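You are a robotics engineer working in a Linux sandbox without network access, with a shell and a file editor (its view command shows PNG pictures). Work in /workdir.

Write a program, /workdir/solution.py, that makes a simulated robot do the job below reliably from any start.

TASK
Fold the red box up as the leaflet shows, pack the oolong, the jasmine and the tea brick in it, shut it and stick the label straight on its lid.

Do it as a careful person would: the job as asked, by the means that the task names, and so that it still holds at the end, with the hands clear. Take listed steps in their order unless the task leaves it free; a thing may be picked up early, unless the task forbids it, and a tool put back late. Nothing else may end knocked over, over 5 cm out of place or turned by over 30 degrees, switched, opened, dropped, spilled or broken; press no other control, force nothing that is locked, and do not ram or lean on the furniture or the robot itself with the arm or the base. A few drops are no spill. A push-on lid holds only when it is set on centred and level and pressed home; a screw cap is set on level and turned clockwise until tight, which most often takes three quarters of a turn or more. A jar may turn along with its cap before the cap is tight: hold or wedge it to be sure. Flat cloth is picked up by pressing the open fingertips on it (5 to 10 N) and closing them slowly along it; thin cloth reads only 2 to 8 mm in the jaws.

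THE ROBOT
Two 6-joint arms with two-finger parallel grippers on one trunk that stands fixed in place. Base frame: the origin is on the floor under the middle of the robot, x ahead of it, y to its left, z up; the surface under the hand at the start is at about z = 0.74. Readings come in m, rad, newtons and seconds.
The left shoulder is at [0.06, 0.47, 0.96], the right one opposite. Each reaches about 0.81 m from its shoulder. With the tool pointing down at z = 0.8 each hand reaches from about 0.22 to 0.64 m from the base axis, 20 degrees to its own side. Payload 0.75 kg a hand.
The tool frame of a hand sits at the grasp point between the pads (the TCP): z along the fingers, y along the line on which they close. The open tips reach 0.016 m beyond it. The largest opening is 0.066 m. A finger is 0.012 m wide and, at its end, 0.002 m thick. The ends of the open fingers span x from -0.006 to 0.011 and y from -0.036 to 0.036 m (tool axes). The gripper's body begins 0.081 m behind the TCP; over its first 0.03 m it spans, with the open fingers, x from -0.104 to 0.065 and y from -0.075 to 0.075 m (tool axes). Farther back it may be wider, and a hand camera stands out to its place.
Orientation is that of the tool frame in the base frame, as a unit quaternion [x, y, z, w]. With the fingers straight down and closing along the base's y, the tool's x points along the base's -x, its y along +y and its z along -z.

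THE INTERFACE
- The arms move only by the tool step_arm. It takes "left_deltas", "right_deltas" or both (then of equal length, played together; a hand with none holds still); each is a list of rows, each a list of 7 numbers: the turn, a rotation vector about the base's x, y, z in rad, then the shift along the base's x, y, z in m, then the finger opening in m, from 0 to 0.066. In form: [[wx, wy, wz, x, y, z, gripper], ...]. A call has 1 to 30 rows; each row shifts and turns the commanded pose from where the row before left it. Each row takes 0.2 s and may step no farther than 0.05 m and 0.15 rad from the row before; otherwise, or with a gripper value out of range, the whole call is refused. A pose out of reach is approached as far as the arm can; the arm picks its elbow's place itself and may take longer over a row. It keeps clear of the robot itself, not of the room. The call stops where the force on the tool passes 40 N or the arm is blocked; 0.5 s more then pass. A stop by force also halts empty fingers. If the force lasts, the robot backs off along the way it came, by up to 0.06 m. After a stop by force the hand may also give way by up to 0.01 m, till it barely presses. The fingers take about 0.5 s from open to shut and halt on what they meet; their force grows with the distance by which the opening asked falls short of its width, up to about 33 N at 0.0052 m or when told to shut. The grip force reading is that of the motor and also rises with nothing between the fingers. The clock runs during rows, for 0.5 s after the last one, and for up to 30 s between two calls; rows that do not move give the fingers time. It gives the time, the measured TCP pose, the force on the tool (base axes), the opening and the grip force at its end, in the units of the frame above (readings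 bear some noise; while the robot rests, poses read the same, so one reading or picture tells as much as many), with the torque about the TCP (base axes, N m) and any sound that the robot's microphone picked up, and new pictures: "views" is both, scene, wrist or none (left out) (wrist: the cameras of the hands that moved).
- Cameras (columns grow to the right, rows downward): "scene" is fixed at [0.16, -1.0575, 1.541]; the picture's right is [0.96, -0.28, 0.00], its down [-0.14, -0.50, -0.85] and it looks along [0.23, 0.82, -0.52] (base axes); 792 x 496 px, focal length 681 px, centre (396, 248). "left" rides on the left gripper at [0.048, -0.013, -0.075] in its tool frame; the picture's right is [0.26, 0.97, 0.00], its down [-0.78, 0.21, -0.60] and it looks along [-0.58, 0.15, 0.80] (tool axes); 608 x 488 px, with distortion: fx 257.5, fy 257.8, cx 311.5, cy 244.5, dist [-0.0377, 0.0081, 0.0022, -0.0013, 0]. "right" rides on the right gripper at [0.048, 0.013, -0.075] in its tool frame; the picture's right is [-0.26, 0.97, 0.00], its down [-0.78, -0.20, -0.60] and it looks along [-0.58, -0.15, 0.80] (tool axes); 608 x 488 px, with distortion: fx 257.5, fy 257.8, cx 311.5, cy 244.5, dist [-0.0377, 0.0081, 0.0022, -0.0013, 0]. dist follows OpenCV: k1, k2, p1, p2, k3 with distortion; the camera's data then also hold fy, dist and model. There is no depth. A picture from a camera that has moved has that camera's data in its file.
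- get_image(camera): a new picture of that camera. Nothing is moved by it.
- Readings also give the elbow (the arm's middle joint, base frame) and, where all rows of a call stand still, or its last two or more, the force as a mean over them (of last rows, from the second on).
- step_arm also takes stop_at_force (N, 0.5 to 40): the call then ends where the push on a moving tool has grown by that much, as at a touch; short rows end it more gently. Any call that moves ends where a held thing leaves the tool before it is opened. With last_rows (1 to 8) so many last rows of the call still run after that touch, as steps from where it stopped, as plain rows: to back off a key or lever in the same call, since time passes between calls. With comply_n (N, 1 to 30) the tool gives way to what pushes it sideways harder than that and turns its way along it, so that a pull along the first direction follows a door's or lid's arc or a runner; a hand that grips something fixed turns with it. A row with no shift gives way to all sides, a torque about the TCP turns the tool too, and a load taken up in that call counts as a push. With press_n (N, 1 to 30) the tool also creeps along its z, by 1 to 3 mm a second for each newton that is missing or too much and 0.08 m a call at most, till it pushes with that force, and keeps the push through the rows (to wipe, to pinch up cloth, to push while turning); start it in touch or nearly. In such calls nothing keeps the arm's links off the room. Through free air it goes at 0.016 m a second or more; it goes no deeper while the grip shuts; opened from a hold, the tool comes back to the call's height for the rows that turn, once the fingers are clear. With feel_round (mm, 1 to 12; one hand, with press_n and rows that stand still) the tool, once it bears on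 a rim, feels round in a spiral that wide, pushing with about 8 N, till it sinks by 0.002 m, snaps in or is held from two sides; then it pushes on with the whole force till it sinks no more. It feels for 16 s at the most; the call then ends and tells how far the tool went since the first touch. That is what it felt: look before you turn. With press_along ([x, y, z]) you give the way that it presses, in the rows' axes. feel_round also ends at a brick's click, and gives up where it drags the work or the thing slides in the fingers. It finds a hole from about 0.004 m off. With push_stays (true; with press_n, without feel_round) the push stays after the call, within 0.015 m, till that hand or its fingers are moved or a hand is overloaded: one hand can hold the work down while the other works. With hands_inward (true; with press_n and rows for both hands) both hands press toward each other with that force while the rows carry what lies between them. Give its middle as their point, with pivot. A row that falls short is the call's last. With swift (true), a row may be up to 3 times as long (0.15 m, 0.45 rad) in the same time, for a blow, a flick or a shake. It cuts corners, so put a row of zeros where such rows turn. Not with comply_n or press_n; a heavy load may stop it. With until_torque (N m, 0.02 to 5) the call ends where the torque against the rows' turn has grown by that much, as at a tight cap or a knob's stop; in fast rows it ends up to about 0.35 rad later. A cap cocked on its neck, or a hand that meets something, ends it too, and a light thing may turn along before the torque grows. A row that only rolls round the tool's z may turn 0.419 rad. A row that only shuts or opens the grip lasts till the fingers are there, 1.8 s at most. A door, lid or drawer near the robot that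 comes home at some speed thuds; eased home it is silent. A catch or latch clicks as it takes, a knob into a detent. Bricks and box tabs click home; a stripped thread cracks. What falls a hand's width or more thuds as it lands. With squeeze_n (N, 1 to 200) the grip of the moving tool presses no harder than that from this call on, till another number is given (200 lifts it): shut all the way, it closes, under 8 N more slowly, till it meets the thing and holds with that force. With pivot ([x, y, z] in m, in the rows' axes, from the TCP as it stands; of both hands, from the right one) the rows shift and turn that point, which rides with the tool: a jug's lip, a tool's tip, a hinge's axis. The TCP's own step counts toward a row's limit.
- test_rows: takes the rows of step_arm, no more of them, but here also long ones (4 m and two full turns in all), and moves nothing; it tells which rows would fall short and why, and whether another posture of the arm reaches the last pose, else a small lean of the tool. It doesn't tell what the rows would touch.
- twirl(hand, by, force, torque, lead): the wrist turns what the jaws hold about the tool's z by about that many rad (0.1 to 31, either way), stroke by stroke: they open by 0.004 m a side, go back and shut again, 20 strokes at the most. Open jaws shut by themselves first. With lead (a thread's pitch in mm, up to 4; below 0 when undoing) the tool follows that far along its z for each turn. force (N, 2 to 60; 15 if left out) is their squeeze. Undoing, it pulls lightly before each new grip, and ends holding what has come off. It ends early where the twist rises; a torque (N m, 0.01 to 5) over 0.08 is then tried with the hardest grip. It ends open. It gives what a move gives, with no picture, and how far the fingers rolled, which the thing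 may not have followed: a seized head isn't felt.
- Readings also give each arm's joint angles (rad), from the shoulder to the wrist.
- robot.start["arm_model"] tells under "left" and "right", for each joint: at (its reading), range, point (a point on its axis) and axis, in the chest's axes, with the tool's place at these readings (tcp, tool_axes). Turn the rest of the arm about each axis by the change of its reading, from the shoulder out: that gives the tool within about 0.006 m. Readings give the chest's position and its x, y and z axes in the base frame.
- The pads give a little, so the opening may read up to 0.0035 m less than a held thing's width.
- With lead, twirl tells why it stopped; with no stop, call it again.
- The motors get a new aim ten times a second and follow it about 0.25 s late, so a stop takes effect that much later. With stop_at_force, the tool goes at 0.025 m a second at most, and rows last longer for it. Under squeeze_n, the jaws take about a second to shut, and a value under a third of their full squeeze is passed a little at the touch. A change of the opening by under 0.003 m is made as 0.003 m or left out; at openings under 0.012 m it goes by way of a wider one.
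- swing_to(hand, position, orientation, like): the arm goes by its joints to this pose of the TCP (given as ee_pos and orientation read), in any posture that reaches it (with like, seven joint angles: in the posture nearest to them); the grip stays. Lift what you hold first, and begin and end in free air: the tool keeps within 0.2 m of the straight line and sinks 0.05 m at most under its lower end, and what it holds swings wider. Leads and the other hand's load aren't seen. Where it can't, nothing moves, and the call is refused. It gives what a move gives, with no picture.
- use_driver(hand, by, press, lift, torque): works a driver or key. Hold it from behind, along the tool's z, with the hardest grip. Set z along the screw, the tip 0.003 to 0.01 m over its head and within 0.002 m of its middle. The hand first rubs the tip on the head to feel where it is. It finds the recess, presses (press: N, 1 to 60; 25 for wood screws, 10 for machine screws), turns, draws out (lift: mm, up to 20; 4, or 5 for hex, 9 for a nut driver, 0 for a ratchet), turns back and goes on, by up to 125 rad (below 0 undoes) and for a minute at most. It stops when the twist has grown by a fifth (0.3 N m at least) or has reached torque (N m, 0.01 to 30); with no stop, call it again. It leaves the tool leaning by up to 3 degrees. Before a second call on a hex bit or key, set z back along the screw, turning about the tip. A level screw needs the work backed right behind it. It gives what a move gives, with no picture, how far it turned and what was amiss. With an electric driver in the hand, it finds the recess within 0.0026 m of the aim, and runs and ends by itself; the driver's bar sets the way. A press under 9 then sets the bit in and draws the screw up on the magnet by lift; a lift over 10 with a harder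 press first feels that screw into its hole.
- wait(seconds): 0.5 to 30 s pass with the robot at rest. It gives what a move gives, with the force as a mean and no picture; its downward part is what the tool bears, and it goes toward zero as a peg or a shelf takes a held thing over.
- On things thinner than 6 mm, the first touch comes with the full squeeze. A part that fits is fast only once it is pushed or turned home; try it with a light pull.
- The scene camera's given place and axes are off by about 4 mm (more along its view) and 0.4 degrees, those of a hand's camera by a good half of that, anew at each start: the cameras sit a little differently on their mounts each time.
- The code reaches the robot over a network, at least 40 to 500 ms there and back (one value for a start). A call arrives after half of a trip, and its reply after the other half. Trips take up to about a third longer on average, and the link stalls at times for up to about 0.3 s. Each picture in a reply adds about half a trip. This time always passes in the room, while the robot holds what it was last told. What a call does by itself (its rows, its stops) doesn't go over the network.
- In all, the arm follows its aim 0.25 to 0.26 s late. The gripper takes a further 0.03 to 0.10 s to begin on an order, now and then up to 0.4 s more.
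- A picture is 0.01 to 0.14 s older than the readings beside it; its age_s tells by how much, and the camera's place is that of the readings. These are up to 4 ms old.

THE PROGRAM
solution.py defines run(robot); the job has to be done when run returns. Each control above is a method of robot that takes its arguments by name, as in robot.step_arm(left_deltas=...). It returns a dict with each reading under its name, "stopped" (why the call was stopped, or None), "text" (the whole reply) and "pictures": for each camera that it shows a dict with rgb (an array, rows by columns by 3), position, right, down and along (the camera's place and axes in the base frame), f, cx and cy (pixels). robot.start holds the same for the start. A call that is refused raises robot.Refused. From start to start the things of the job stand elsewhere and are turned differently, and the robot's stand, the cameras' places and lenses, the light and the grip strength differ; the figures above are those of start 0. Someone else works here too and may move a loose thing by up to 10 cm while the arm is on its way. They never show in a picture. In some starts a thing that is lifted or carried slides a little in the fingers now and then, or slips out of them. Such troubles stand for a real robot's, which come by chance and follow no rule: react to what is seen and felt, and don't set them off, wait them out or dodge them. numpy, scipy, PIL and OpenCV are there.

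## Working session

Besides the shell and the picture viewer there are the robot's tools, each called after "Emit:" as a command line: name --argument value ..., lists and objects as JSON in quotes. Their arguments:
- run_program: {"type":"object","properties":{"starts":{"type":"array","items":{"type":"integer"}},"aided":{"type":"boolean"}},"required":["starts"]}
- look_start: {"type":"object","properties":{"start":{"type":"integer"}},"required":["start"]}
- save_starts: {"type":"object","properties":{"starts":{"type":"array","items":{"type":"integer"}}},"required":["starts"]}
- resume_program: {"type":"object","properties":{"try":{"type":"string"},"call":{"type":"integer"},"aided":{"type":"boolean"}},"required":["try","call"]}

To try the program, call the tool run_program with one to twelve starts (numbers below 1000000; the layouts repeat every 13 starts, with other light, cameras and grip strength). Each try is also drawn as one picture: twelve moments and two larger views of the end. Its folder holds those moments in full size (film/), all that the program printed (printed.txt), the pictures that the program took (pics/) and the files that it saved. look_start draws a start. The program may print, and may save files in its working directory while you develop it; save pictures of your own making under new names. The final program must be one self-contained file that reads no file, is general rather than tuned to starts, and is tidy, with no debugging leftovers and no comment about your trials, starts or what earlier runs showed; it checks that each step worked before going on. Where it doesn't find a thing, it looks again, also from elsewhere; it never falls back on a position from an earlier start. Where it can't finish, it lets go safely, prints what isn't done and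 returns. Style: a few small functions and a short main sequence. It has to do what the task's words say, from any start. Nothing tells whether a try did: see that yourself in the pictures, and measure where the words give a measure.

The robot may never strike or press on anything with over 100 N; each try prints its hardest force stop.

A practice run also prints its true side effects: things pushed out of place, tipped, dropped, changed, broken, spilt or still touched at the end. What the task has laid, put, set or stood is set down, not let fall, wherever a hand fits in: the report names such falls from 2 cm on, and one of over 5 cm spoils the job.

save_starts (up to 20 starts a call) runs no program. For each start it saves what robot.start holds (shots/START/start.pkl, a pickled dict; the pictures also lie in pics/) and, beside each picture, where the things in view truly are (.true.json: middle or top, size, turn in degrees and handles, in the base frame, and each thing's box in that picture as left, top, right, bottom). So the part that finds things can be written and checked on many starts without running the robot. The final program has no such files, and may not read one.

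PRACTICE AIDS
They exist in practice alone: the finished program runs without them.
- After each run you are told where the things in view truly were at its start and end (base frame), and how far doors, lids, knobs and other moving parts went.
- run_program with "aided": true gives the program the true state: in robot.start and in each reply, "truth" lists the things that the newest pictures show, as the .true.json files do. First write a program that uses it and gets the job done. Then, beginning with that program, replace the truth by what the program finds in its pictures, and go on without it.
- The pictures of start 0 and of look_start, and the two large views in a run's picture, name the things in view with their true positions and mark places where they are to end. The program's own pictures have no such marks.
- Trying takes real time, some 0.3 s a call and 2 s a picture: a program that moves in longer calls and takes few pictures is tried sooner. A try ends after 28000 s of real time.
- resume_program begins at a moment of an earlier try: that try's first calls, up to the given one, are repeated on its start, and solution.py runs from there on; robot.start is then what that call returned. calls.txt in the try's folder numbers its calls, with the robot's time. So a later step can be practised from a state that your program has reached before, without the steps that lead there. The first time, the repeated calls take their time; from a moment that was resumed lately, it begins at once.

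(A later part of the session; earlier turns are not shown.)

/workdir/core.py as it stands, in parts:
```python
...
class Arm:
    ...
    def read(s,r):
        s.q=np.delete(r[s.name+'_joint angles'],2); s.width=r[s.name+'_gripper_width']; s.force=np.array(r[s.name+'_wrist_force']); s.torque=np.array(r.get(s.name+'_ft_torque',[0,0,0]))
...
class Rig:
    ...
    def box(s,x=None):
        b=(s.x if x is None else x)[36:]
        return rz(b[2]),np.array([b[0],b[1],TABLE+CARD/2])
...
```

```bash
cd /workdir && python3 build.py && awk 'length>120{print FILENAME": "FNR": "length": "$0}' final.py && wc -l final.py && cat build.py
```

```text
2805 lines; long: [(331, 121), (760, 121), (1058, 123), (2227, 122), (2420, 121), (2596, 122)]
final.py: 331: 121:     The state x, with covariance P, holds the errors of each arm and its camera (15 numbers each) and of the scene camera
final.py: 760: 121:     """From the red outline: the change of the box's pose in the camera's axes, its covariance and the folds; or None."""
final.py: 1058: 123:     """How far each pixel is red, green, yellow, pale or wooden (0 to 255), judged against the wood in the same picture."""
final.py: 2227: 122:     """Push a flap far round with closed fingertips. If they get within slack of the end, it keeps a good half of that."""
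final.py: 2420: 121:     """The other hand eases the inner wall upright; then the ridge is pressed down, which sinks the tab into its slot."""
final.py: 2596: 122:     """With the other hand behind the box, bend the tuck flap in, lead it behind the front wall and press the lid down."""
2805 final.py
import ast,re,sys,io,tokenize
from docs import *
W=120; MODS='core vis room find geo scan shift carry job'.split(); MARKS='marks' in sys.argv
src=''.join(open(f+'.py').read() for f in MODS)
src=re.sub(r'^( *)# -+ (.*)$',r'\1"@@\2"',src,flags=re.M); assert '#' not in src
T=ast.parse(src)
class Strip(ast.NodeTransformer):
    def visit_Expr(s,n): return None if isinstance(n.value,ast.Call) and getattr(n.value.func,'id','')=='mark' else n
    def visit_FunctionDef(s,n): return None if n.name=='mark' else s.generic_visit(n)
if not MARKS: T=Strip().visit(T)
def rename(f,table):
    used={n.id for n in ast.walk(f) if isinstance(n,ast.Name)}|{n.arg for n in ast.walk(f) if isinstance(n,ast.arg)}
    for old,new in table.items():
        if old not in used: continue
        assert new not in used,(f.name,old,new)
        for n in ast.walk(f):
            if isinstance(n,ast.Name) and n.id==old: n.id=new
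            if isinstance(n,ast.arg) and n.arg==old: n.arg=new
def tidy(f,method):
    t=ast.unparse(f); args=[a.arg for a in f.args.args]; table={}
    if method: table['s']='self'
    if args[:1]==['g'] or f.name=='run': table['g']='rig'
    if f.name not in ('rx','ry','rz','wrap','mix','between','follow','plan') and re.search(r"\ba\.(side|name|tip|pose|aim|q|dir|at|width|tool|block|error|resync|row|load)\b|for a in (g|s)\.arms|\((g, )?a[,)]|a = hand_for",t) and not re.search(r'for a(, b)? in (zip|range)|A, o, a|a, b = red|a = (px|np)',t): table['a']='arm'
    if re.search(r'b = g\.other|(a, b|b, a) = g\.arms',t): table['b']='other'
    if 'L, R = g.arms' in t: table.update(L='left',R='right')
    if re.search(r'for v in views',t) and not re.search(r'\bview\b',t): table['v']='view'
    if f.name=='look': table.update(v='view')
    if f.name=='plan': table.update(g='grip',g0='grip0')
    if f.name=='row': table.update(g='grip')
    rename(f,table)
    if f.name in DOC and ast.get_docstring(f): f.body.pop(0)
    if f.name in DOC: f.body.insert(0,ast.Expr(ast.Constant(DOC[f.name])))
body=[]
for n in T.body:
    if isinstance(n,ast.FunctionDef): tidy(n,False)
    if isinstance(n,ast.ClassDef):
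        for m in n.body:
            if isinstance(m,ast.FunctionDef): tidy(m,True)
        n.body=[ast.Expr(ast.Constant(DOC[n.name]))]+[m for m in n.body if not isinstance(m,ast.Pass)]
    if isinstance(n,ast.Assign) and (k:=ast.unparse(n.targets[0]).strip('(').split(',')[0]) in NOTE: body.append(ast.Expr(ast.Constant('@#'+NOTE.pop(k))))
    body.append(n)
assert not NOTE,NOTE
# ---- line wrapping
def tree(text):
    out=[[]]; end=0
    for m in re.finditer(r''' *(f?'(?:[^'\\]|\\.)*'|f?"(?:[^"\\]|\\.)*"|\d[\d.]*(?:e-?\d+)?|\w+|\*\*|//|[-+*/|&<>=!:]=|\S)''',text):
        t=m[0]
        if t.strip() in '([{': out.append([t])
        elif t.strip() in ')]}': g=out.pop(); out[-1].append((g[0],g[1:],t))
        else: out[-1].append(t)
    return out[0]
def flat(x): return x if isinstance(x,str) else x[0]+flat(x[1])+x[2] if isinstance(x,tuple) else ''.join(map(flat,x))
def pieces(seq):
    comp=any(x==' for' for x in seq)
    for ops in ((' for',' if') if comp else (),(',',),(' if',' else'),(' or',),(' and',),(' <',' >'),(' |',),(' &',),(' +',' -'),(' *',' /',' @')):
        cuts=[i+(x==',') for i,x in enumerate(seq) if isinstance(x,str) and x in ops and 0<i<len(seq)-1 and (x==',' or flat(seq[i+1]).startswith(' '))]
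        if comp and ops and ops[0]==' for': cuts=[i for i in cuts if i>=seq.index(' for')]
        if ops==(',',): cuts=[i for i in cuts if not any(x in(' lambda','lambda') for x in seq[:i]) or ':' in seq[max(j for j in range(i) if seq[j] in(' lambda','lambda')):i]]
        if cuts: return [seq[i:j] for i,j in zip([0]+cuts,cuts+[len(seq)])]
def lstrip(seq):
    x=seq[0]; return [x.lstrip() if isinstance(x,str) else (x[0].lstrip(),x[1],x[2]),*seq[1:]]
def cost(lines,col,tail):
    L=[col+len(lines[0])]+[len(l) for l in lines[1:]]; L[-1]+=tail
    return 100*sum(max(0,k-W)>0 for k in L)+len(lines)+sum(max(0,len(l)-len(l.lstrip())-48)*.04 for l in lines[1:])
def layout(seq,col,tail,inside):
    if col+len(flat(seq))+tail<=W: return [flat(seq)]
    if inside and (P:=pieces(seq)):
        lines=['']; at=col; whole=True
        for k,p in enumerate(P):
            t=tail*(k==len(P)-1)
            if k and whole and at+len(flat(p))+t<=W: lines[-1]+=flat(p); at+=len(flat(p)); continue
            L=layout(lstrip(p),col,t,True); whole=len(L)==1
            if k: lines.append(' '*col+L[0])
            else: lines[0]=L[0]
            lines+=L[1:]; at=col+len(L[0])
        return lines
    options=[[flat(seq)]]
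    for i,x in enumerate(seq):
        if isinstance(x,tuple) and len(flat(x))>14:
            head,rest=flat(seq[:i])+x[0],x[2]+flat(seq[i+1:]); L=layout(x[1],col+len(head),tail+len(rest),True); L[0]=head+L[0]; L[-1]+=rest; options.append(L)
    return min(options,key=lambda L:cost(L,col,tail))
def same(a,b):
    def d(t): return ast.dump(ast.parse(('if 0: pass\n'+t if t.startswith('elif') else t)+(' pass' if t.endswith(':') else '')))
    try: return d(a)==d(b)
    except SyntaxError: return False
def wrapped(line):
    pad=len(line)-len(line.lstrip()); t=line.strip()
    if t.startswith('"""') or not t or not re.search(r'[(\[{]',t) and len(line)<=W: return [line]
    def clean(seq):
        out=[]
        for x in seq:
            if isinstance(x,tuple):
                x=(x[0],clean(x[1]),x[2])
                if x[0]=='(' and len(x[1])==1 and isinstance(x[1][0],tuple) and x[1][0][0]=='(' and ' for' in x[1][0][1]: x=x[1][0]
            out.append(x)
        return out
    try: seq=clean(tree(t))
    except IndexError: return [line]
    if not same(flat(seq),t): seq=tree(t)
    if flat(seq)!=t and not same(flat(seq),t): return [line]
    cut=1 if seq[0] in('return','if','elif','while') else next((i+1 for i,x in enumerate(seq) if x in(' =',' +=',' -=',' *=',' |=')),0)
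    if cut and len(seq)==cut+1 and isinstance(seq[-1],tuple) and seq[-1][0]==' (' and same(bare:=flat(seq[:cut])+' '+flat(seq[-1][1]),t) and pad+len(bare)<=W: return [' '*pad+bare]
    options=[layout(seq,pad,0,False)]
    if cut and len(options[0][0])+pad>W or cut and len(options[0])>1:
        end=len(seq)-(seq[-1]==':'); L=layout([*seq[:cut],(' (',lstrip(seq[cut:end]),')'),*seq[end:]],pad,0,False)
        if same('\n'.join(L),t) and not (end==cut+1): options.insert(0,L)
    L=min(options,key=lambda L:cost(L,pad,0)); return [' '*pad+L[0],*L[1:]]
def text(n):
    out=[]; lines=ast.unparse(ast.fix_missing_locations(n)).strip('\n').split('\n'); doc=False; depth=[]
    for l in lines:
        pad=len(l)-len(l.lstrip())
        if l.strip().startswith("'@@"): out+=['',' '*pad+'# '+'-'*20+' '+l.strip()[3:-1]]; continue
        if l.strip() and not doc:
            while depth and pad<=depth[-1]:
                depth.pop()
                if out[-1]: out.append('')
            if l.strip().startswith('def '): depth.append(pad)
        if not l.strip() and not doc and re.match(r' *def .*:$',out[-1]): continue
        out+=[l] if doc else wrapped(l); doc^=l.count('"""')%2==1
    return '\n'.join(out)
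parts=[HEAD]; last='doc'
for n in body:
    c=n.value.value if isinstance(n,ast.Expr) and isinstance(n.value,ast.Constant) else ''
    kind='head' if c[:2]=='@@' else 'note' if c[:2]=='@#' else 'def' if isinstance(n,(ast.FunctionDef,ast.ClassDef)) else 'import' if isinstance(n,(ast.Import,ast.ImportFrom)) else 'const'
    t='# '+'-'*(W-24-len(c))+' '+c[2:] if kind=='head' else '# '+c[2:] if kind=='note' else text(n)
    gap=1 if last=='head' else 2 if 'def' in(kind,last) or kind=='head' else 1 if kind=='note' or last=='import' and (kind!='import' or t=='import cv2') else 0
    parts.append('\n'*gap+t); last=kind
out='\n'.join(parts)+'\n'
def core(tree): return [ast.dump(n) for top in tree for n in [Quiet().visit(top)] if n]
class Quiet(ast.NodeTransformer):
    def visit_Expr(s,n): return None if isinstance(n.value,ast.Constant) else n
assert core(ast.parse(out).body)==core(body)
open('tidy.py' if MARKS else 'final.py','w').write(out)
print(out.count('\n'),'lines; long:',[(k+1,len(l)) for k,l in enumerate(out.split('\n')) if len(l)>W])
```

```bash
cd /workdir && grep -n "The state x, with covariance\|From the red outline: the change\|How far each pixel is red\|Push a flap far round\|The other hand eases the inner\|With the other hand behind the box" *.py | grep -v "^final.py\|^solution.py\|^tidy.py"; sed -n 1,140p final.py
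```

```text
docs.py:17:Rig="Both arms and what is known of the room.\n\n    The state x, with covariance P, holds the errors of each arm and its camera (15 numbers each) and of the scene camera\n    (6), then the x, y and turn of the box. ang holds its folds, things the places of the loose things, and fixed the\n    points to keep clear of.\n    ",
e3.py:78:    """Push a flap far round with closed fingertips. If they get within slack of the end, it keeps a good half of that."""
e3.py:114:    """With the other hand behind the box, bend the tuck flap in, lead it behind the front wall and press the lid down."""
find.py:22:    """How far each pixel is red, green, yellow, pale or wooden (0 to 255), judged against the wood in the same picture."""
job.py:101:    """Push a flap far round with closed fingertips. If they get within slack of the end, it keeps a good half of that."""
job.py:188:    """The other hand eases the inner wall upright; then the ridge is pressed down, which sinks the tab into its slot."""
job.py:273:    """With the other hand behind the box, bend the tuck flap in, lead it behind the front wall and press the lid down."""
vis.py:95:    """From the red outline: the change of the box's pose in the camera's axes, its covariance and the folds; or None."""
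"""Fold the red mailer box, pack the tea in it, shut it and stick the label on its lid.

The hands' cameras find the things. The red outline of the box is matched with a model of its panels, which gives its
place, the angles of its folds and the errors of the arms' readings. Each step is checked by sight or by feel, and is
repeated if it has not worked. The main sequence is at the end of the file.

Places on the box are (u, v, w) in mm: u along its length, v toward the lid, w up. Arm.at, Arm.dir and Arm.pose mirror u
so that it points to that arm's own side. Folds are in degrees from flat. All else is in m, rad and N, in the base
frame. A pose is (point between the fingertips, tool axes, opening, push); the last two may be left out.
"""
import re
from contextlib import suppress

import cv2
import numpy as np
from scipy.spatial import KDTree
from scipy.spatial.transform import Rotation as Rot
from scipy.sparse.csgraph import dijkstra

TABLE = 0.74
OPEN = 0.066
UP = np.array([0, 0, 1.0])


def rx(a):
    """Rotation about x."""
    c, s = np.cos(a), np.sin(a)
    return np.array([[1, 0, 0], [0, c, -s], [0, s, c]])


def ry(a):
    """Rotation about y."""
    c, s = np.cos(a), np.sin(a)
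    return np.array([[c, 0, s], [0, 1, 0], [-s, 0, c]])


def rz(a):
    """Rotation about z."""
    c, s = np.cos(a), np.sin(a)
    return np.array([[c, -s, 0], [s, c, 0], [0, 0, 1]])


def expm(w):
    """The matrix of a rotation vector."""
    return cv2.Rodrigues(np.asarray(w, float))[0]


def logm(R):
    """The rotation vector of a matrix."""
    return Rot.from_matrix(R).as_rotvec()


def wrap(a):
    """The same angle between -pi and pi."""
    return (a + np.pi) % (2 * np.pi) - np.pi


def unit(v):
    """The direction of a vector."""
    v = np.asarray(v, float)
    return v / np.linalg.norm(v)


def frame(z, x):
    """Tool axes with the given z and with x as near to the given one as can be."""
    z = unit(z)
    x = np.array(x, float)
    x = unit(x - z * (x @ z))
    return np.c_[x, np.cross(z, x), z]


class Failed(Exception):
    """A step has not worked."""


def cs(deg):
    """Cosine and sine of an angle in degrees."""
    return np.cos(np.radians(deg)), np.sin(np.radians(deg))


# ------------------------------------------------------------------------------------------ arms

# Lengths of the upper arm, the forearm and the hand, and the offset of the elbow.
L1, L2, L3, BEND = np.hypot(0.06, 0.3), 0.3, 0.1997, np.arctan2(0.06, 0.3)
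TOOL = np.array([[0, 0, 1.0], [0, 1, 0], [-1, 0, 0]])

# From the tool point to the fingertips.
TIP = np.array([0.0035, 0, 0.016])

# Joint limits.
LO = np.array([-3.03, -1.8, 0.3, -3.03, -1.8, -3.03])
HI = np.array([3.03, 1.19, 3.08, 3.03, 2.17, 3.03])


def fk(side, q):
    """Place and axes of the tool at the joint angles q."""
    R = rz(-side * q[0]) @ ry(q[1])
    p = np.array([0.06, 0.47 * side, 0.96]) + R @ np.array([0.06, 0, 0.3])
    R = R @ ry(q[2] - np.pi / 2)
    p = p + R[:, 0] * L2
    R = R @ rx(-side * q[3]) @ ry(q[4]) @ rx(-side * q[5])
    p = p + R[:, 0] * L3
    return p, R @ TOOL


def ik(side, p, R, near):
    """The joint angles nearest to near that give the tool this place and these axes, or None."""
    w = p - R[:, 2] * L3 - np.array([0.06, 0.47 * side, 0.96])
    r = np.hypot(w[0], w[1])
    c = (r * r + w[2] ** 2 - L1 * L1 - L2 * L2) / (2 * L1 * L2)
    if c > 1:
        return None
    e = np.arccos(c)
    q0 = -side * np.arctan2(w[1], w[0])
    q1 = np.arctan2(r, w[2]) - np.arctan2(L2 * np.sin(e), L1 + L2 * c) - BEND
    q2 = e + BEND
    M = (rz(-side * q0) @ ry(q1 + q2 - np.pi / 2)).T @ R @ TOOL.T
    b = np.arccos(np.clip(M[0, 0], -1, 1))
    a = -side * np.arctan2(M[1, 0], -M[2, 0])
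    g = -side * np.arctan2(M[0, 1], M[0, 2])
    sols = [q for q in (np.array([q0, q1, q2, a, b, g]), np.array([q0, q1, q2, wrap(a + np.pi), -b, wrap(g + np.pi)]))
            if (q > LO).all() and (q < HI).all()]
    return min(sols, key=lambda q: np.abs(q - near).sum()) if sols else None


def levers(side, q):
    """How the fingertips move with each joint, 6 by 3."""

    def tip(q):
        p, R = fk(side, q)
        return p + R @ TIP

    p = tip(q)
    return np.array([(tip(q + d * 0.0001) - p) / 0.0001 for d in np.eye(6)])


def _slab(*rows):
    """Corners of the cross sections (z, x0, x1, y0, y1), given in mm."""
    return np.array([(x, y, z) for z, x0, x1, y0, y1 in rows for x in (x0, x1) for y in (y0, y1)]) / 1000
```

```bash
cd /workdir && python3 - <<'E'
def rep(f,a,b):
    s=open(f).read(); assert s.count(a)==1,(f,a); open(f,'w').write(s.replace(a,b))
rep('docs.py',"The state x, with covariance P, holds the errors of each arm and its camera (15 numbers each) and of the scene camera\\n    (6), then the x, y and turn of the box. ang holds its folds, things the places of the loose things, and fixed the\\n    points to keep clear of.","The state x, with covariance P, holds the errors of each arm and its camera (15 numbers each) and of the scene\\n    camera (6), then the x, y and turn of the box. ang holds its folds, things the places of the loose things, and\\n    fixed the points to keep clear of.")
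rep('find.py',"How far each pixel is red, green, yellow, pale or wooden (0 to 255), judged against the wood in the same picture.","How far each pixel is red, green, yellow, pale or wooden (0 to 255), judged against the wood in the picture.")
rep('job.py',"Push a flap far round with closed fingertips. If they get within slack of the end, it keeps a good half of that.","Push a flap far round with closed fingertips. If they end within slack, it keeps a good half of the fold.")
rep('job.py',"The other hand eases the inner wall upright; then the ridge is pressed down, which sinks the tab into its slot.","The other hand eases the inner wall upright; pressing the ridge down then sinks the tab into its slot.")
rep('job.py',"With the other hand behind the box, bend the tuck flap in, lead it behind the front wall and press the lid down.","With the other hand behind the box, bend the tuck in, lead it behind the front wall and press the lid down.")
rep('vis.py',"From the red outline: the change of the box's pose in the camera's axes, its covariance and the folds; or None.","From the red outline: the shift of the box in the camera's axes, its covariance and the folds; or None.")
E
python3 build.py && cp final.py solution.py && mkdir -p bak4 && cp core.py vis.py room.py find.py geo.py scan.py shift.py carry.py job.py docs.py final.py bak4/ && tail -90 final.py
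```

```text
2805 lines; long: []
        if error is None or np.abs(error - LABEL_LEAD).max() < 1.5:
            break
        aim -= error - LABEL_LEAD
    return None if error is None else place


def lay_label(rig, arm, place):
    """Lay the label down and let go of it while the other hand pins it."""
    other = rig.other(arm)
    rig.labelled = True
    rig.move({arm: label_pose(place, 0.064, 32, 0)}, step=0.003, free=False)
    rig.move({other: press_pose(other, -18, 12, 64)}, step=0.012)
    rig.move({other: press_pose(other, -18, 12, 54, 6)}, step=0.004, free=False)
    rig.move({arm: label_pose(place, 0.067, 32, 0.008)}, free=False, hold=3)
    out = shifted(label_pose(place, 0.066, 32, 0.008), arm.dir(0, -1, 0) * 0.017)
    rig.move({arm: out}, step=0.002, free=False)
    rig.move({arm: raised(out, 0.06)}, step=0.008, free=False)
    rest(rig, arm)
    rig.move({other: press_pose(other, -18, 12, 55)}, free=False)
    rig.move({other: press_pose(other, -18, 12, 64)}, free=False)


def dab_label(rig, arm):
    """Press the label on, from its middle outward."""
    for du, v in ((0, 0), (0, -17), (28, -17), (28, 0), (28, 16), (0, 16), (-28, 16), (-28, 0), (-28, -17)):
        u = -LABEL_PLACE[0] - du
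        rig.move({arm: [press_pose(arm, u, v, 64), press_pose(arm, u, v, 55)]}, free=False, step=0.008)
        rig.move({arm: press_pose(arm, u, v, 54, 6)}, free=False, hold=1)
        rig.move({arm: [press_pose(arm, u, v, 55), press_pose(arm, u, v, 64)]}, free=False)
    rig.move({arm: press_pose(arm, 10, 10, 130, grip=OPEN)}, free=False)


def bring_label(rig, arm):
    """Fetch the label until it is seen over the lid."""
    for _ in range(3):
        take_label(rig, arm)
        place = aim_label(rig, arm)
        if place is not None:
            return place
        rest(rig, *rig.arms)
    raise Failed('the label does not come off the feeder')


def stick_label(rig):
    """Stick the label on, then check it and the lid."""
    other, arm = rig.arms
    if not rig.labelled:
        centre_box(rig)
        lay_label(rig, arm, bring_label(rig, arm))
    else:
        travel(rig, other, press_pose(other, 10, 10, 130), [press_pose(other, -18, 12, 64)])
    dab_label(rig, other)
    error = label_error(rig, rig.look(other), 51.5, 0)
    if not lid_shut(rig):
        press_lid(rig)
    if error is None or np.abs(error).max() > 9:
        raise Failed('the label is not straight in its place')


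STEPS = (('finding the things', survey), ('placing the blank', place_blank), ('creasing the flaps', crease_flaps),
         ('raising the long walls', raise_walls), ('folding the ears in', fold_ears),
         ('rolling the side walls in', fold_sides), ('packing the tea', pack_tea),
         ('folding the flaps of the lid', fold_flaps), ('shutting the lid', shut_lid),
         ('sticking the label on', stick_label))


def persist(rig, step):
    """Do a step; if it fails, let go, look at the box afresh and take it up once more."""
    try:
        step(rig)
    except Failed:
        for arm in rig.arms:
            back_off(rig, arm)
        if rig.goal is not None:
            stand_back(rig)
        step(rig)


def run(robot):
    """Do the steps in their order; if one cannot be done, let go and say what is left."""
    rig = Rig(robot)
    for k, (what, step) in enumerate(STEPS):
        try:
            persist(rig, step)
        except Failed as reason:
            for arm in rig.arms:
                back_off(rig, arm)
            print(f'Stopped while {what}: {reason}. Not done: ' + ', '.join(name for name, _ in STEPS[k:]))
            return
    print('The box is folded, packed, shut and labelled.')
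```

Emit:
run_program --starts '[111,112,113,114,115,116]' --aided false

```text
start 111: the program ran to its end; ended at 1507 s after 768 calls; force stops 0; side effects: none; picture: runs/112_start111/film.png
truly, at the start (base frame, m): red box middle [0.358, -0.025, 0.741], turned -88.0 degrees; oolong middle [0.382, 0.275, 0.758], turned -54.0 degrees; red box inside top [0.362, -0.025, 0.743], turned -88.0 degrees; jasmine middle [0.301, 0.354, 0.758], turned 36.0 degrees; tea brick middle [0.54, 0.345, 0.751], turned 130.0 degrees; label middle [0.579, -0.317, 0.815], turned -82.0 degrees; red box front wall middle [0.281, -0.029, 0.741], turned to 0.0 degrees (shut 90.0, open 0.0); red box left inner wall middle [0.35, 0.15, 0.741], turned to 0.0 degrees (shut 90.0, open 0.0); red box right front ear middle [0.287, -0.141, 0.741], turned to -0.0 degrees (shut 90.0, open 0.0); red box left front ear middle [0.278, 0.084, 0.741], turned to -0.0 degrees (shut 90.0, open 0.0); red box left wall top middle [0.352, 0.122, 0.741], turned to -0.0 degrees (shut 90.0, open 0.0); red box right outer wall middle [0.363, -0.144, 0.741], turned to -0.0 degrees (shut 90.0, open 0.0); red box left outer wall middle [0.353, 0.094, 0.741], turned to -0.0 degrees (shut 90.0, open 0.0); red box back wall middle [0.435, -0.022, 0.741], turned to -0.0 degrees (shut 90.0, open 0.0); red box left back ear middle [0.429, 0.09, 0.741], turned to 0.0 degrees (shut 90.0, open 0.0); red box right wall top middle [0.364, -0.173, 0.741], turned to -0.0 degrees (shut 90.0, open 0.0)
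truly, at the end (base frame, m): red box middle [0.361, 0.031, 0.741], turned -94.0 degrees; label middle [0.359, 0.009, 0.792], turned -94.0 degrees; red box right wall top middle [0.354, -0.059, 0.792], turned to 93.1 degrees (shut 90.0, open 0.0); red box left wall top middle [0.368, 0.121, 0.792], turned to 91.7 degrees (shut 90.0, open 0.0); red box right outer wall middle [0.354, -0.062, 0.767], turned to 89.5 degrees (shut 90.0, open 0.0); red box right lid wing middle [0.355, -0.048, 0.772], turned to 98.1 degrees (shut 90.0, open 0.0); red box right inner wall middle [0.354, -0.055, 0.767], turned to 86.1 degrees (shut 90.0, open 0.0); red box left outer wall middle [0.368, 0.124, 0.767], turned to 89.4 degrees (shut 90.0, open 0.0); red box left inner wall middle [0.367, 0.117, 0.768], turned to 87.5 degrees (shut 90.0, open 0.0); red box lid middle [0.361, 0.031, 0.79], turned to 91.5 degrees (shut 90.0, open 0.0); red box front wall middle [0.309, 0.035, 0.767], turned to 89.3 degrees (shut 90.0, open 0.0); red box tuck flap middle [0.312, 0.035, 0.766], turned to 88.0 degrees (shut 90.0, open 0.0); red box back wall middle [0.412, 0.027, 0.767], turned to 91.2 degrees (shut 90.0, open 0.0); label feeder middle [0.638, -0.309, 0.777], turned -82.0 degrees
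truly, parts that move: red box front wall turns from 90 (shut) to 0 (open) degrees: 0 at the start, 0 to 142.9 on the way, 89.3 at the end; red box left inner wall turns from 90 (shut) to 0 (open) degrees: 0 at the start, 0 to 136 on the way, 87.5 at the end; red box right front ear turns from 90 (shut) to 0 (open) degrees: -0 at the start, -7.8 to 151.7 on the way, 89.4 at the end; red box left front ear turns from 90 (shut) to 0 (open) degrees: -0 at the start, -22.4 to 165 on the way, 89.4 at the end; red box left wall top turns from 90 (shut) to 0 (open) degrees: -0 at the start, -1 to 93.2 on the way, 91.7 at the end; red box right outer wall turns from 90 (shut) to 0 (open) degrees: -0 at the start, -0.3 to 90.6 on the way, 89.5 at the end; red box left outer wall turns from 90 (shut) to 0 (open) degrees: -0 at the start, -0.3 to 91.2 on the way, 89.4 at the end; red box back wall turns from 90 (shut) to 0 (open) degrees: -0 at the start, -0 to 142.6 on the way, 91.2 at the end
The box is folded, packed, shut and labelled.

start 112: the program ran to its end; ended at 1566 s after 765 calls; force stops 0; side effects: none; picture: runs/112_start112/film.png
truly, at the start (base frame, m): red box middle [0.363, -0.003, 0.741], turned -110.0 degrees; oolong middle [0.508, 0.218, 0.758], turned 58.0 degrees; red box inside top [0.366, -0.004, 0.743], turned -110.0 degrees; jasmine middle [0.321, 0.251, 0.758], turned -99.0 degrees; tea brick middle [0.6, 0.332, 0.751], turned -95.0 degrees; label middle [0.375, -0.329, 0.815], turned -101.0 degrees; red box right outer wall middle [0.321, -0.114, 0.741], turned to -0.0 degrees (shut 90.0, open 0.0); red box left inner wall middle [0.424, 0.162, 0.741], turned to 0.0 degrees (shut 90.0, open 0.0); red box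 left front ear middle [0.331, 0.129, 0.741], turned to -0.0 degrees (shut 90.0, open 0.0); red box back wall middle [0.435, -0.03, 0.741], turned to -0.0 degrees (shut 90.0, open 0.0); red box left wall top middle [0.414, 0.136, 0.741], turned to -0.0 degrees (shut 90.0, open 0.0); red box right back ear middle [0.394, -0.134, 0.741], turned to 0.0 degrees (shut 90.0, open 0.0); red box front wall middle [0.291, 0.024, 0.741], turned to 0.0 degrees (shut 90.0, open 0.0); red box right wall top middle [0.311, -0.141, 0.741], turned to -0.0 degrees (shut 90.0, open 0.0); red box right front ear middle [0.253, -0.081, 0.741], turned to -0.0 degrees (shut 90.0, open 0.0); red box left outer wall middle [0.404, 0.109, 0.741], turned to -0.0 degrees (shut 90.0, open 0.0)
truly, at the end (base frame, m): red box middle [0.375, 0.062, 0.741], turned -95.0 degrees; label middle [0.374, 0.039, 0.792], turned -94.0 degrees; red box left wall top middle [0.382, 0.152, 0.792], turned to 93.3 degrees (shut 90.0, open 0.0); red box right wall top middle [0.368, -0.028, 0.792], turned to 91.9 degrees (shut 90.0, open 0.0); red box left outer wall middle [0.382, 0.155, 0.767], turned to 89.5 degrees (shut 90.0, open 0.0); red box left inner wall middle [0.382, 0.148, 0.767], turned to 85.9 degrees (shut 90.0, open 0.0); red box right outer wall middle [0.367, -0.031, 0.767], turned to 89.4 degrees (shut 90.0, open 0.0); red box right lid wing middle [0.369, -0.017, 0.772], turned to 98.4 degrees (shut 90.0, open 0.0); red box right inner wall middle [0.368, -0.024, 0.768], turned to 87.3 degrees (shut 90.0, open 0.0); red box lid middle [0.375, 0.062, 0.79], turned to 91.5 degrees (shut 90.0, open 0.0); red box front wall middle [0.323, 0.066, 0.767], turned to 89.3 degrees (shut 90.0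, open 0.0); red box tuck flap middle [0.326, 0.066, 0.766], turned to 88.0 degrees (shut 90.0, open 0.0); red box back wall middle [0.426, 0.058, 0.767], turned to 91.2 degrees (shut 90.0, open 0.0); label feeder middle [0.434, -0.341, 0.777], turned -102.0 degrees
truly, parts that move: red box right outer wall turns from 90 (shut) to 0 (open) degrees: -0 at the start, -0.3 to 90.8 on the way, 89.4 at the end; red box left inner wall turns from 90 (shut) to 0 (open) degrees: 0 at the start, 0 to 134.8 on the way, 85.9 at the end; red box left front ear turns from 90 (shut) to 0 (open) degrees: -0 at the start, -22.4 to 157.3 on the way, 89.4 at the end; red box back wall turns from 90 (shut) to 0 (open) degrees: -0 at the start, -0 to 142.8 on the way, 91.2 at the end; red box left wall top turns from 90 (shut) to 0 (open) degrees: -0 at the start, -0 to 94.8 on the way, 93.3 at the end; red box right back ear turns from 90 (shut) to 0 (open) degrees: 0 at the start, -1.2 to 154 on the way, 89.4 at the end; red box front wall turns from 90 (shut) to 0 (open) degrees: 0 at the start, 0 to 144.1 on the way, 89.3 at the end; red box right wall top turns from 90 (shut) to 0 (open) degrees: -0 at the start, -1.5 to 93.6 on the way, 91.9 at the end
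The box is folded, packed, shut and labelled.

start 113: the program ran to its end; ended at 1294 s after 725 calls; force stops 0; side effects: none; picture: runs/112_start113/film.png
truly, at the start (base frame, m): red box middle [0.361, 0.004, 0.741], turned -82.0 degrees; oolong middle [0.596, 0.235, 0.758], turned 51.0 degrees; red box inside top [0.365, 0.005, 0.743], turned -82.0 degrees; jasmine middle [0.428, 0.216, 0.758], turned -179.0 degrees; tea brick middle [0.387, 0.296, 0.751], turned -46.0 degrees; label middle [0.458, -0.344, 0.815], turned -102.0 degrees; red box left inner wall middle [0.337, 0.179, 0.741], turned to 0.0 degrees (shut 90.0, open 0.0); red box left wall top middle [0.341, 0.151, 0.741], turned to 0.0 degrees (shut 90.0, open 0.0); red box right front ear middle [0.3, -0.117, 0.741], turned to -0.0 degrees (shut 90.0, open 0.0); red box front wall middle [0.285, -0.006, 0.741], turned to 0.0 degrees (shut 90.0, open 0.0); red box left outer wall middle [0.345, 0.122, 0.741], turned to -0.0 degrees (shut 90.0, open 0.0); red box right outer wall middle [0.376, -0.114, 0.741], turned to -0.0 degrees (shut 90.0, open 0.0); red box left back ear middle [0.421, 0.126, 0.741], turned to 0.0 degrees (shut 90.0, open 0.0); red box right wall top middle [0.38, -0.142, 0.741], turned to -0.0 degrees (shut 90.0, open 0.0); red box left front ear middle [0.271, 0.106, 0.741], turned to -0.0 degrees (shut 90.0, open 0.0); red box right inner wall middle [0.384, -0.17, 0.741], turned to 0.0 degrees (shut 90.0, open 0.0)
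truly, at the end (base frame, m): red box middle [0.367, 0.033, 0.741], turned -96.0 degrees; label middle [0.367, 0.011, 0.792], turned -95.0 degrees; red box right wall top middle [0.357, -0.057, 0.792], turned to 93.2 degrees (shut 90.0, open 0.0); red box left wall top middle [0.376, 0.122, 0.792], turned to 93.4 degrees (shut 90.0, open 0.0); red box left outer wall middle [0.376, 0.126, 0.767], turned to 89.5 degrees (shut 90.0, open 0.0); red box right outer wall middle [0.357, -0.06, 0.767], turned to 89.5 degrees (shut 90.0, open 0.0); red box right lid wing middle [0.359, -0.046, 0.772], turned to 98.1 degrees (shut 90.0, open 0.0); red box left inner wall middle [0.376, 0.119, 0.767], turned to 85.8 degrees (shut 90.0, open 0.0); red box right inner wall middle [0.358, -0.053, 0.767], turned to 86.0 degrees (shut 90.0, open 0.0); red box lid middle [0.367, 0.033, 0.79], turned to 91.5 degrees (shut 90.0, open 0.0); red box front wall middle [0.315, 0.038, 0.767], turned to 89.3 degrees (shut 90.0, open 0.0); red box tuck flap middle [0.318, 0.037, 0.766], turned to 88.0 degrees (shut 90.0, open 0.0); red box back wall middle [0.417, 0.027, 0.767], turned to 91.2 degrees (shut 90.0, open 0.0); label feeder middle [0.517, -0.356, 0.777], turned -102.0 degrees
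truly, parts that move: red box left inner wall turns from 90 (shut) to 0 (open) degrees: 0 at the start, 0 to 135 on the way, 85.8 at the end; red box left wall top turns from 90 (shut) to 0 (open) degrees: 0 at the start, 0 to 94.8 on the way, 93.4 at the end; red box right front ear turns from 90 (shut) to 0 (open) degrees: -0 at the start, -10.3 to 153.9 on the way, 89.4 at the end; red box front wall turns from 90 (shut) to 0 (open) degrees: 0 at the start, 0 to 140.9 on the way, 89.3 at the end; red box left outer wall turns from 90 (shut) to 0 (open) degrees: -0 at the start, -0.3 to 90.6 on the way, 89.5 at the end; red box right outer wall turns from 90 (shut) to 0 (open) degrees: -0 at the start, -0.3 to 90.7 on the way, 89.5 at the end; red box left back ear turns from 90 (shut) to 0 (open) degrees: 0 at the start, -24 to 152.6 on the way, 89.4 at the end; red box right wall top turns from 90 (shut) to 0 (open) degrees: -0 at the start, -1 to 94.5 on the way, 93.2 at the end
The box is folded, packed, shut and labelled.

start 114: the program ran to its end; ended at 1529 s after 783 calls; force stops 0; side effects: none; picture: runs/112_start114/film.png
truly, at the start (base frame, m): red box middle [0.317, 0.039, 0.741], turned -82.0 degrees; oolong middle [0.376, 0.299, 0.758], turned -39.0 degrees; red box inside top [0.321, 0.039, 0.743], turned -82.0 degrees; jasmine middle [0.383, 0.223, 0.758], turned -168.0 degrees; tea brick middle [0.476, 0.272, 0.751], turned -153.0 degrees; red box right front ear middle [0.258, -0.083, 0.741], turned to -0.0 degrees (shut 90.0, open 0.0); red box right outer wall middle [0.334, -0.079, 0.741], turned to -0.0 degrees (shut 90.0, open 0.0); red box right wall top middle [0.338, -0.108, 0.741], turned to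 -0.0 degrees (shut 90.0, open 0.0); red box right inner wall middle [0.341, -0.136, 0.741], turned to 0.0 degrees (shut 90.0, open 0.0); red box front wall middle [0.241, 0.028, 0.741], turned to 0.0 degrees (shut 90.0, open 0.0); red box left outer wall middle [0.301, 0.156, 0.741], turned to -0.0 degrees (shut 90.0, open 0.0); red box right back ear middle [0.408, -0.062, 0.741], turned to 0.0 degrees (shut 90.0, open 0.0); red box left wall top middle [0.297, 0.185, 0.741], turned to -0.0 degrees (shut 90.0, open 0.0); red box left inner wall middle [0.293, 0.213, 0.741], turned to 0.0 degrees (shut 90.0, open 0.0); red box left back ear middle [0.377, 0.16, 0.741], turned to 0.0 degrees (shut 90.0, open 0.0); red box left front ear middle [0.227, 0.139, 0.741], turned to -0.0 degrees (shut 90.0, open 0.0)
truly, at the end (base frame, m): red box middle [0.366, 0.027, 0.741], turned -91.0 degrees; label middle [0.366, 0.006, 0.792], turned -89.0 degrees; red box right wall top middle [0.364, -0.063, 0.792], turned to 92.1 degrees (shut 90.0, open 0.0); red box left wall top middle [0.367, 0.117, 0.792], turned to 92.5 degrees (shut 90.0, open 0.0); red box right outer wall middle [0.364, -0.066, 0.767], turned to 89.4 degrees (shut 90.0, open 0.0); red box right lid wing middle [0.365, -0.052, 0.772], turned to 98.1 degrees (shut 90.0, open 0.0); red box right inner wall middle [0.364, -0.059, 0.768], turned to 87.1 degrees (shut 90.0, open 0.0); red box left outer wall middle [0.367, 0.121, 0.767], turned to 89.5 degrees (shut 90.0, open 0.0); red box left lid wing middle [0.368, 0.107, 0.772], turned to 97.6 degrees (shut 90.0, open 0.0); red box left inner wall middle [0.367, 0.114, 0.767], turned to 86.7 degrees (shut 90.0, open 0.0); red box lid middle [0.366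, 0.027, 0.79], turned to 91.5 degrees (shut 90.0, open 0.0); red box front wall middle [0.314, 0.028, 0.767], turned to 89.3 degrees (shut 90.0, open 0.0); red box tuck flap middle [0.317, 0.028, 0.766], turned to 88.0 degrees (shut 90.0, open 0.0); red box back wall middle [0.417, 0.026, 0.767], turned to 91.2 degrees (shut 90.0, open 0.0); label feeder middle [0.524, -0.362, 0.777], turned -66.0 degrees
truly, parts that move: red box right front ear turns from 90 (shut) to 0 (open) degrees: -0 at the start, -19.2 to 158.6 on the way, 89.4 at the end; red box right outer wall turns from 90 (shut) to 0 (open) degrees: -0 at the start, -0.3 to 90.7 on the way, 89.4 at the end; red box right wall top turns from 90 (shut) to 0 (open) degrees: -0 at the start, -0.5 to 93.5 on the way, 92.1 at the end; red box right inner wall turns from 90 (shut) to 0 (open) degrees: 0 at the start, 0 to 137.2 on the way, 87.1 at the end; red box front wall turns from 90 (shut) to 0 (open) degrees: 0 at the start, 0 to 143.1 on the way, 89.3 at the end; red box left outer wall turns from 90 (shut) to 0 (open) degrees: -0 at the start, -0.3 to 90.7 on the way, 89.5 at the end; red box right back ear turns from 90 (shut) to 0 (open) degrees: 0 at the start, -1.2 to 148.6 on the way, 89.4 at the end; red box left wall top turns from 90 (shut) to 0 (open) degrees: -0 at the start, -0.4 to 93.6 on the way, 92.5 at the end
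The box is folded, packed, shut and labelled.

start 115: the program ran to its end; ended at 1393 s after 807 calls; force stops 0; side effects: none; picture: runs/112_start115/film.png
truly, at the start (base frame, m): red box middle [0.38, -0.067, 0.741], turned 26.0 degrees; oolong middle [0.306, 0.324, 0.758], turned 20.0 degrees; red box inside top [0.379, -0.064, 0.743], turned 26.0 degrees; jasmine middle [0.475, 0.331, 0.758], turned 146.0 degrees; tea brick middle [0.558, 0.226, 0.751], turned -18.0 degrees; label middle [0.585, -0.353, 0.815], turned -51.0 degrees; red box back wall middle [0.346, 0.002, 0.741], turned to -0.0 degrees (shut 90.0, open 0.0); red box left outer wall middle [0.274, -0.12, 0.741], turned to -0.0 degrees (shut 90.0, open 0.0); red box front wall middle [0.415, -0.136, 0.741], turned to 0.0 degrees (shut 90.0, open 0.0); red box left back ear middle [0.246, -0.05, 0.741], turned to 0.0 degrees (shut 90.0, open 0.0); red box left wall top middle [0.248, -0.133, 0.741], turned to -0.0 degrees (shut 90.0, open 0.0); red box left front ear middle [0.314, -0.185, 0.741], turned to -0.0 degrees (shut 90.0, open 0.0); red box right lid wing middle [0.402, 0.115, 0.741], turned to 0.0 degrees (shut 90.0, open 0.0); red box left inner wall middle [0.223, -0.146, 0.741], turned to -0.0 degrees (shut 90.0, open 0.0); red box tuck flap middle [0.281, 0.133, 0.741], turned to -0.0 degrees (shut 90.0, open 0.0); red box lid middle [0.312, 0.069, 0.741], turned to -0.0 degrees (shut 90.0, open 0.0)
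truly, at the end (base frame, m): red box middle [0.357, 0.033, 0.741], turned -98.0 degrees; label middle [0.355, 0.009, 0.792], turned -98.0 degrees; red box left wall top middle [0.369, 0.122, 0.792], turned to 92.1 degrees (shut 90.0, open 0.0); red box right wall top middle [0.345, -0.057, 0.792], turned to 90.5 degrees (shut 90.0, open 0.0); red box left outer wall middle [0.37, 0.126, 0.767], turned to 89.5 degrees (shut 90.0, open 0.0); red box right outer wall middle [0.344, -0.06, 0.767], turned to 89.4 degrees (shut 90.0, open 0.0); red box left inner wall middle [0.369, 0.118, 0.768], turned to 87.0 degrees (shut 90.0, open 0.0); red box right inner wall middle [0.345, -0.053, 0.768], turned to 88.7 degrees (shut 90.0, open 0.0); red box right lid wing middle [0.347, -0.046, 0.772], turned to 98.6 degrees (shut 90.0, open 0.0); red box lid middle [0.358, 0.033, 0.79], turned to 91.5 degrees (shut 90.0, open 0.0); red box front wall middle [0.306, 0.04, 0.767], turned to 89.3 degrees (shut 90.0, open 0.0); red box tuck flap middle [0.309, 0.039, 0.766], turned to 88.0 degrees (shut 90.0, open 0.0); red box back wall middle [0.408, 0.026, 0.767], turned to 91.2 degrees (shut 90.0, open 0.0); label feeder middle [0.632, -0.315, 0.777], turned -51.0 degrees
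truly, parts that move: red box back wall turns from 90 (shut) to 0 (open) degrees: -0 at the start, -0.1 to 142.9 on the way, 91.2 at the end; red box left outer wall turns from 90 (shut) to 0 (open) degrees: -0 at the start, -0.3 to 90.6 on the way, 89.5 at the end; red box front wall turns from 90 (shut) to 0 (open) degrees: 0 at the start, 0 to 144.1 on the way, 89.3 at the end; red box left back ear turns from 90 (shut) to 0 (open) degrees: 0 at the start, -24.6 to 150.5 on the way, 89.4 at the end; red box left wall top turns from 90 (shut) to 0 (open) degrees: -0 at the start, -0.1 to 93.4 on the way, 92.1 at the end; red box left front ear turns from 90 (shut) to 0 (open) degrees: -0 at the start, -22.7 to 166.8 on the way, 89.4 at the end; red box right lid wing turns from 90 (shut) to 0 (open) degrees: 0 at the start, 0 to 166.3 on the way, 98.6 at the end; red box left inner wall turns from 90 (shut) to 0 (open) degrees: -0 at the start, -0 to 135 on the way, 87 at the end
The box is folded, packed, shut and labelled.

start 116: the program ran to its end; ended at 1470 s after 773 calls; force stops 0; side effects: none; picture: runs/112_start116/film.png
truly, at the start (base frame, m): red box middle [0.42, -0.083, 0.741], turned -19.0 degrees; oolong middle [0.26, 0.246, 0.758], turned -57.0 degrees; red box inside top [0.421, -0.079, 0.743], turned -19.0 degrees; jasmine middle [0.515, 0.357, 0.758], turned -169.0 degrees; tea brick middle [0.478, 0.233, 0.751], turned 32.0 degrees; label middle [0.432, -0.377, 0.815], turned -62.0 degrees; red box front wall middle [0.395, -0.155, 0.741], turned to 0.0 degrees (shut 90.0, open 0.0); red box left front ear middle [0.289, -0.117, 0.741], turned to -0.0 degrees (shut 90.0, open 0.0); red box right front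 ear middle [0.501, -0.191, 0.741], turned to -0.0 degrees (shut 90.0, open 0.0); red box left lid wing middle [0.376, 0.095, 0.741], turned to 0.0 degrees (shut 90.0, open 0.0); red box left outer wall middle [0.308, -0.044, 0.741], turned to -0.0 degrees (shut 90.0, open 0.0); label feeder middle [0.485, -0.349, 0.777], turned -62.0 degrees; red box right outer wall middle [0.533, -0.121, 0.741], turned to -0.0 degrees (shut 90.0, open 0.0); red box tuck flap middle [0.494, 0.129, 0.741], turned to -0.0 degrees (shut 90.0, open 0.0); red box left wall top middle [0.28, -0.034, 0.741], turned to -0.0 degrees (shut 90.0, open 0.0); red box back wall middle [0.445, -0.01, 0.741], turned to -0.0 degrees (shut 90.0, open 0.0)
truly, at the end (base frame, m): red box middle [0.364, 0.038, 0.741], turned -94.0 degrees; label middle [0.363, 0.016, 0.792], turned -94.0 degrees; red box left wall top middle [0.37, 0.128, 0.792], turned to 92.0 degrees (shut 90.0, open 0.0); red box right wall top middle [0.358, -0.052, 0.793], turned to 84.8 degrees (shut 90.0, open 0.0); red box left outer wall middle [0.371, 0.132, 0.767], turned to 89.4 degrees (shut 90.0, open 0.0); red box left inner wall middle [0.37, 0.124, 0.768], turned to 87.2 degrees (shut 90.0, open 0.0); red box right outer wall middle [0.357, -0.055, 0.767], turned to 89.5 degrees (shut 90.0, open 0.0); red box right inner wall middle [0.358, -0.048, 0.768], turned to 94.3 degrees (shut 90.0, open 0.0); red box right lid wing middle [0.359, -0.041, 0.772], turned to 98.0 degrees (shut 90.0, open 0.0); red box lid middle [0.365, 0.038, 0.79], turned to 91.5 degrees (shut 90.0, open 0.0); red box front wall middle [0.312, 0.042, 0.767], turned to 89.3 degrees (shut 90.0, open 0.0); red box tuck flap middle [0.315,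 0.042, 0.766], turned to 88.0 degrees (shut 90.0, open 0.0); red box back wall middle [0.415, 0.035, 0.767], turned to 91.2 degrees (shut 90.0, open 0.0); label feeder middle [0.485, -0.349, 0.777], turned -62.0 degrees
truly, parts that move: red box front wall turns from 90 (shut) to 0 (open) degrees: 0 at the start, 0 to 142.2 on the way, 89.3 at the end; red box left front ear turns from 90 (shut) to 0 (open) degrees: -0 at the start, -20.7 to 162.1 on the way, 89.4 at the end; red box right front ear turns from 90 (shut) to 0 (open) degrees: -0 at the start, -6.1 to 161.8 on the way, 89.4 at the end; red box left lid wing turns from 90 (shut) to 0 (open) degrees: 0 at the start, -0.3 to 164.7 on the way, 97.2 at the end; red box left outer wall turns from 90 (shut) to 0 (open) degrees: -0 at the start, -0.3 to 90.7 on the way, 89.4 at the end; red box right outer wall turns from 90 (shut) to 0 (open) degrees: -0 at the start, -0.3 to 90.5 on the way, 89.5 at the end; red box tuck flap turns from 90 (shut) to 0 (open) degrees: -0 at the start, -0 to 121.9 on the way, 88 at the end; red box left wall top turns from 90 (shut) to 0 (open) degrees: -0 at the start, -0.4 to 93.4 on the way, 92 at the end
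The box is folded, packed, shut and labelled.
```

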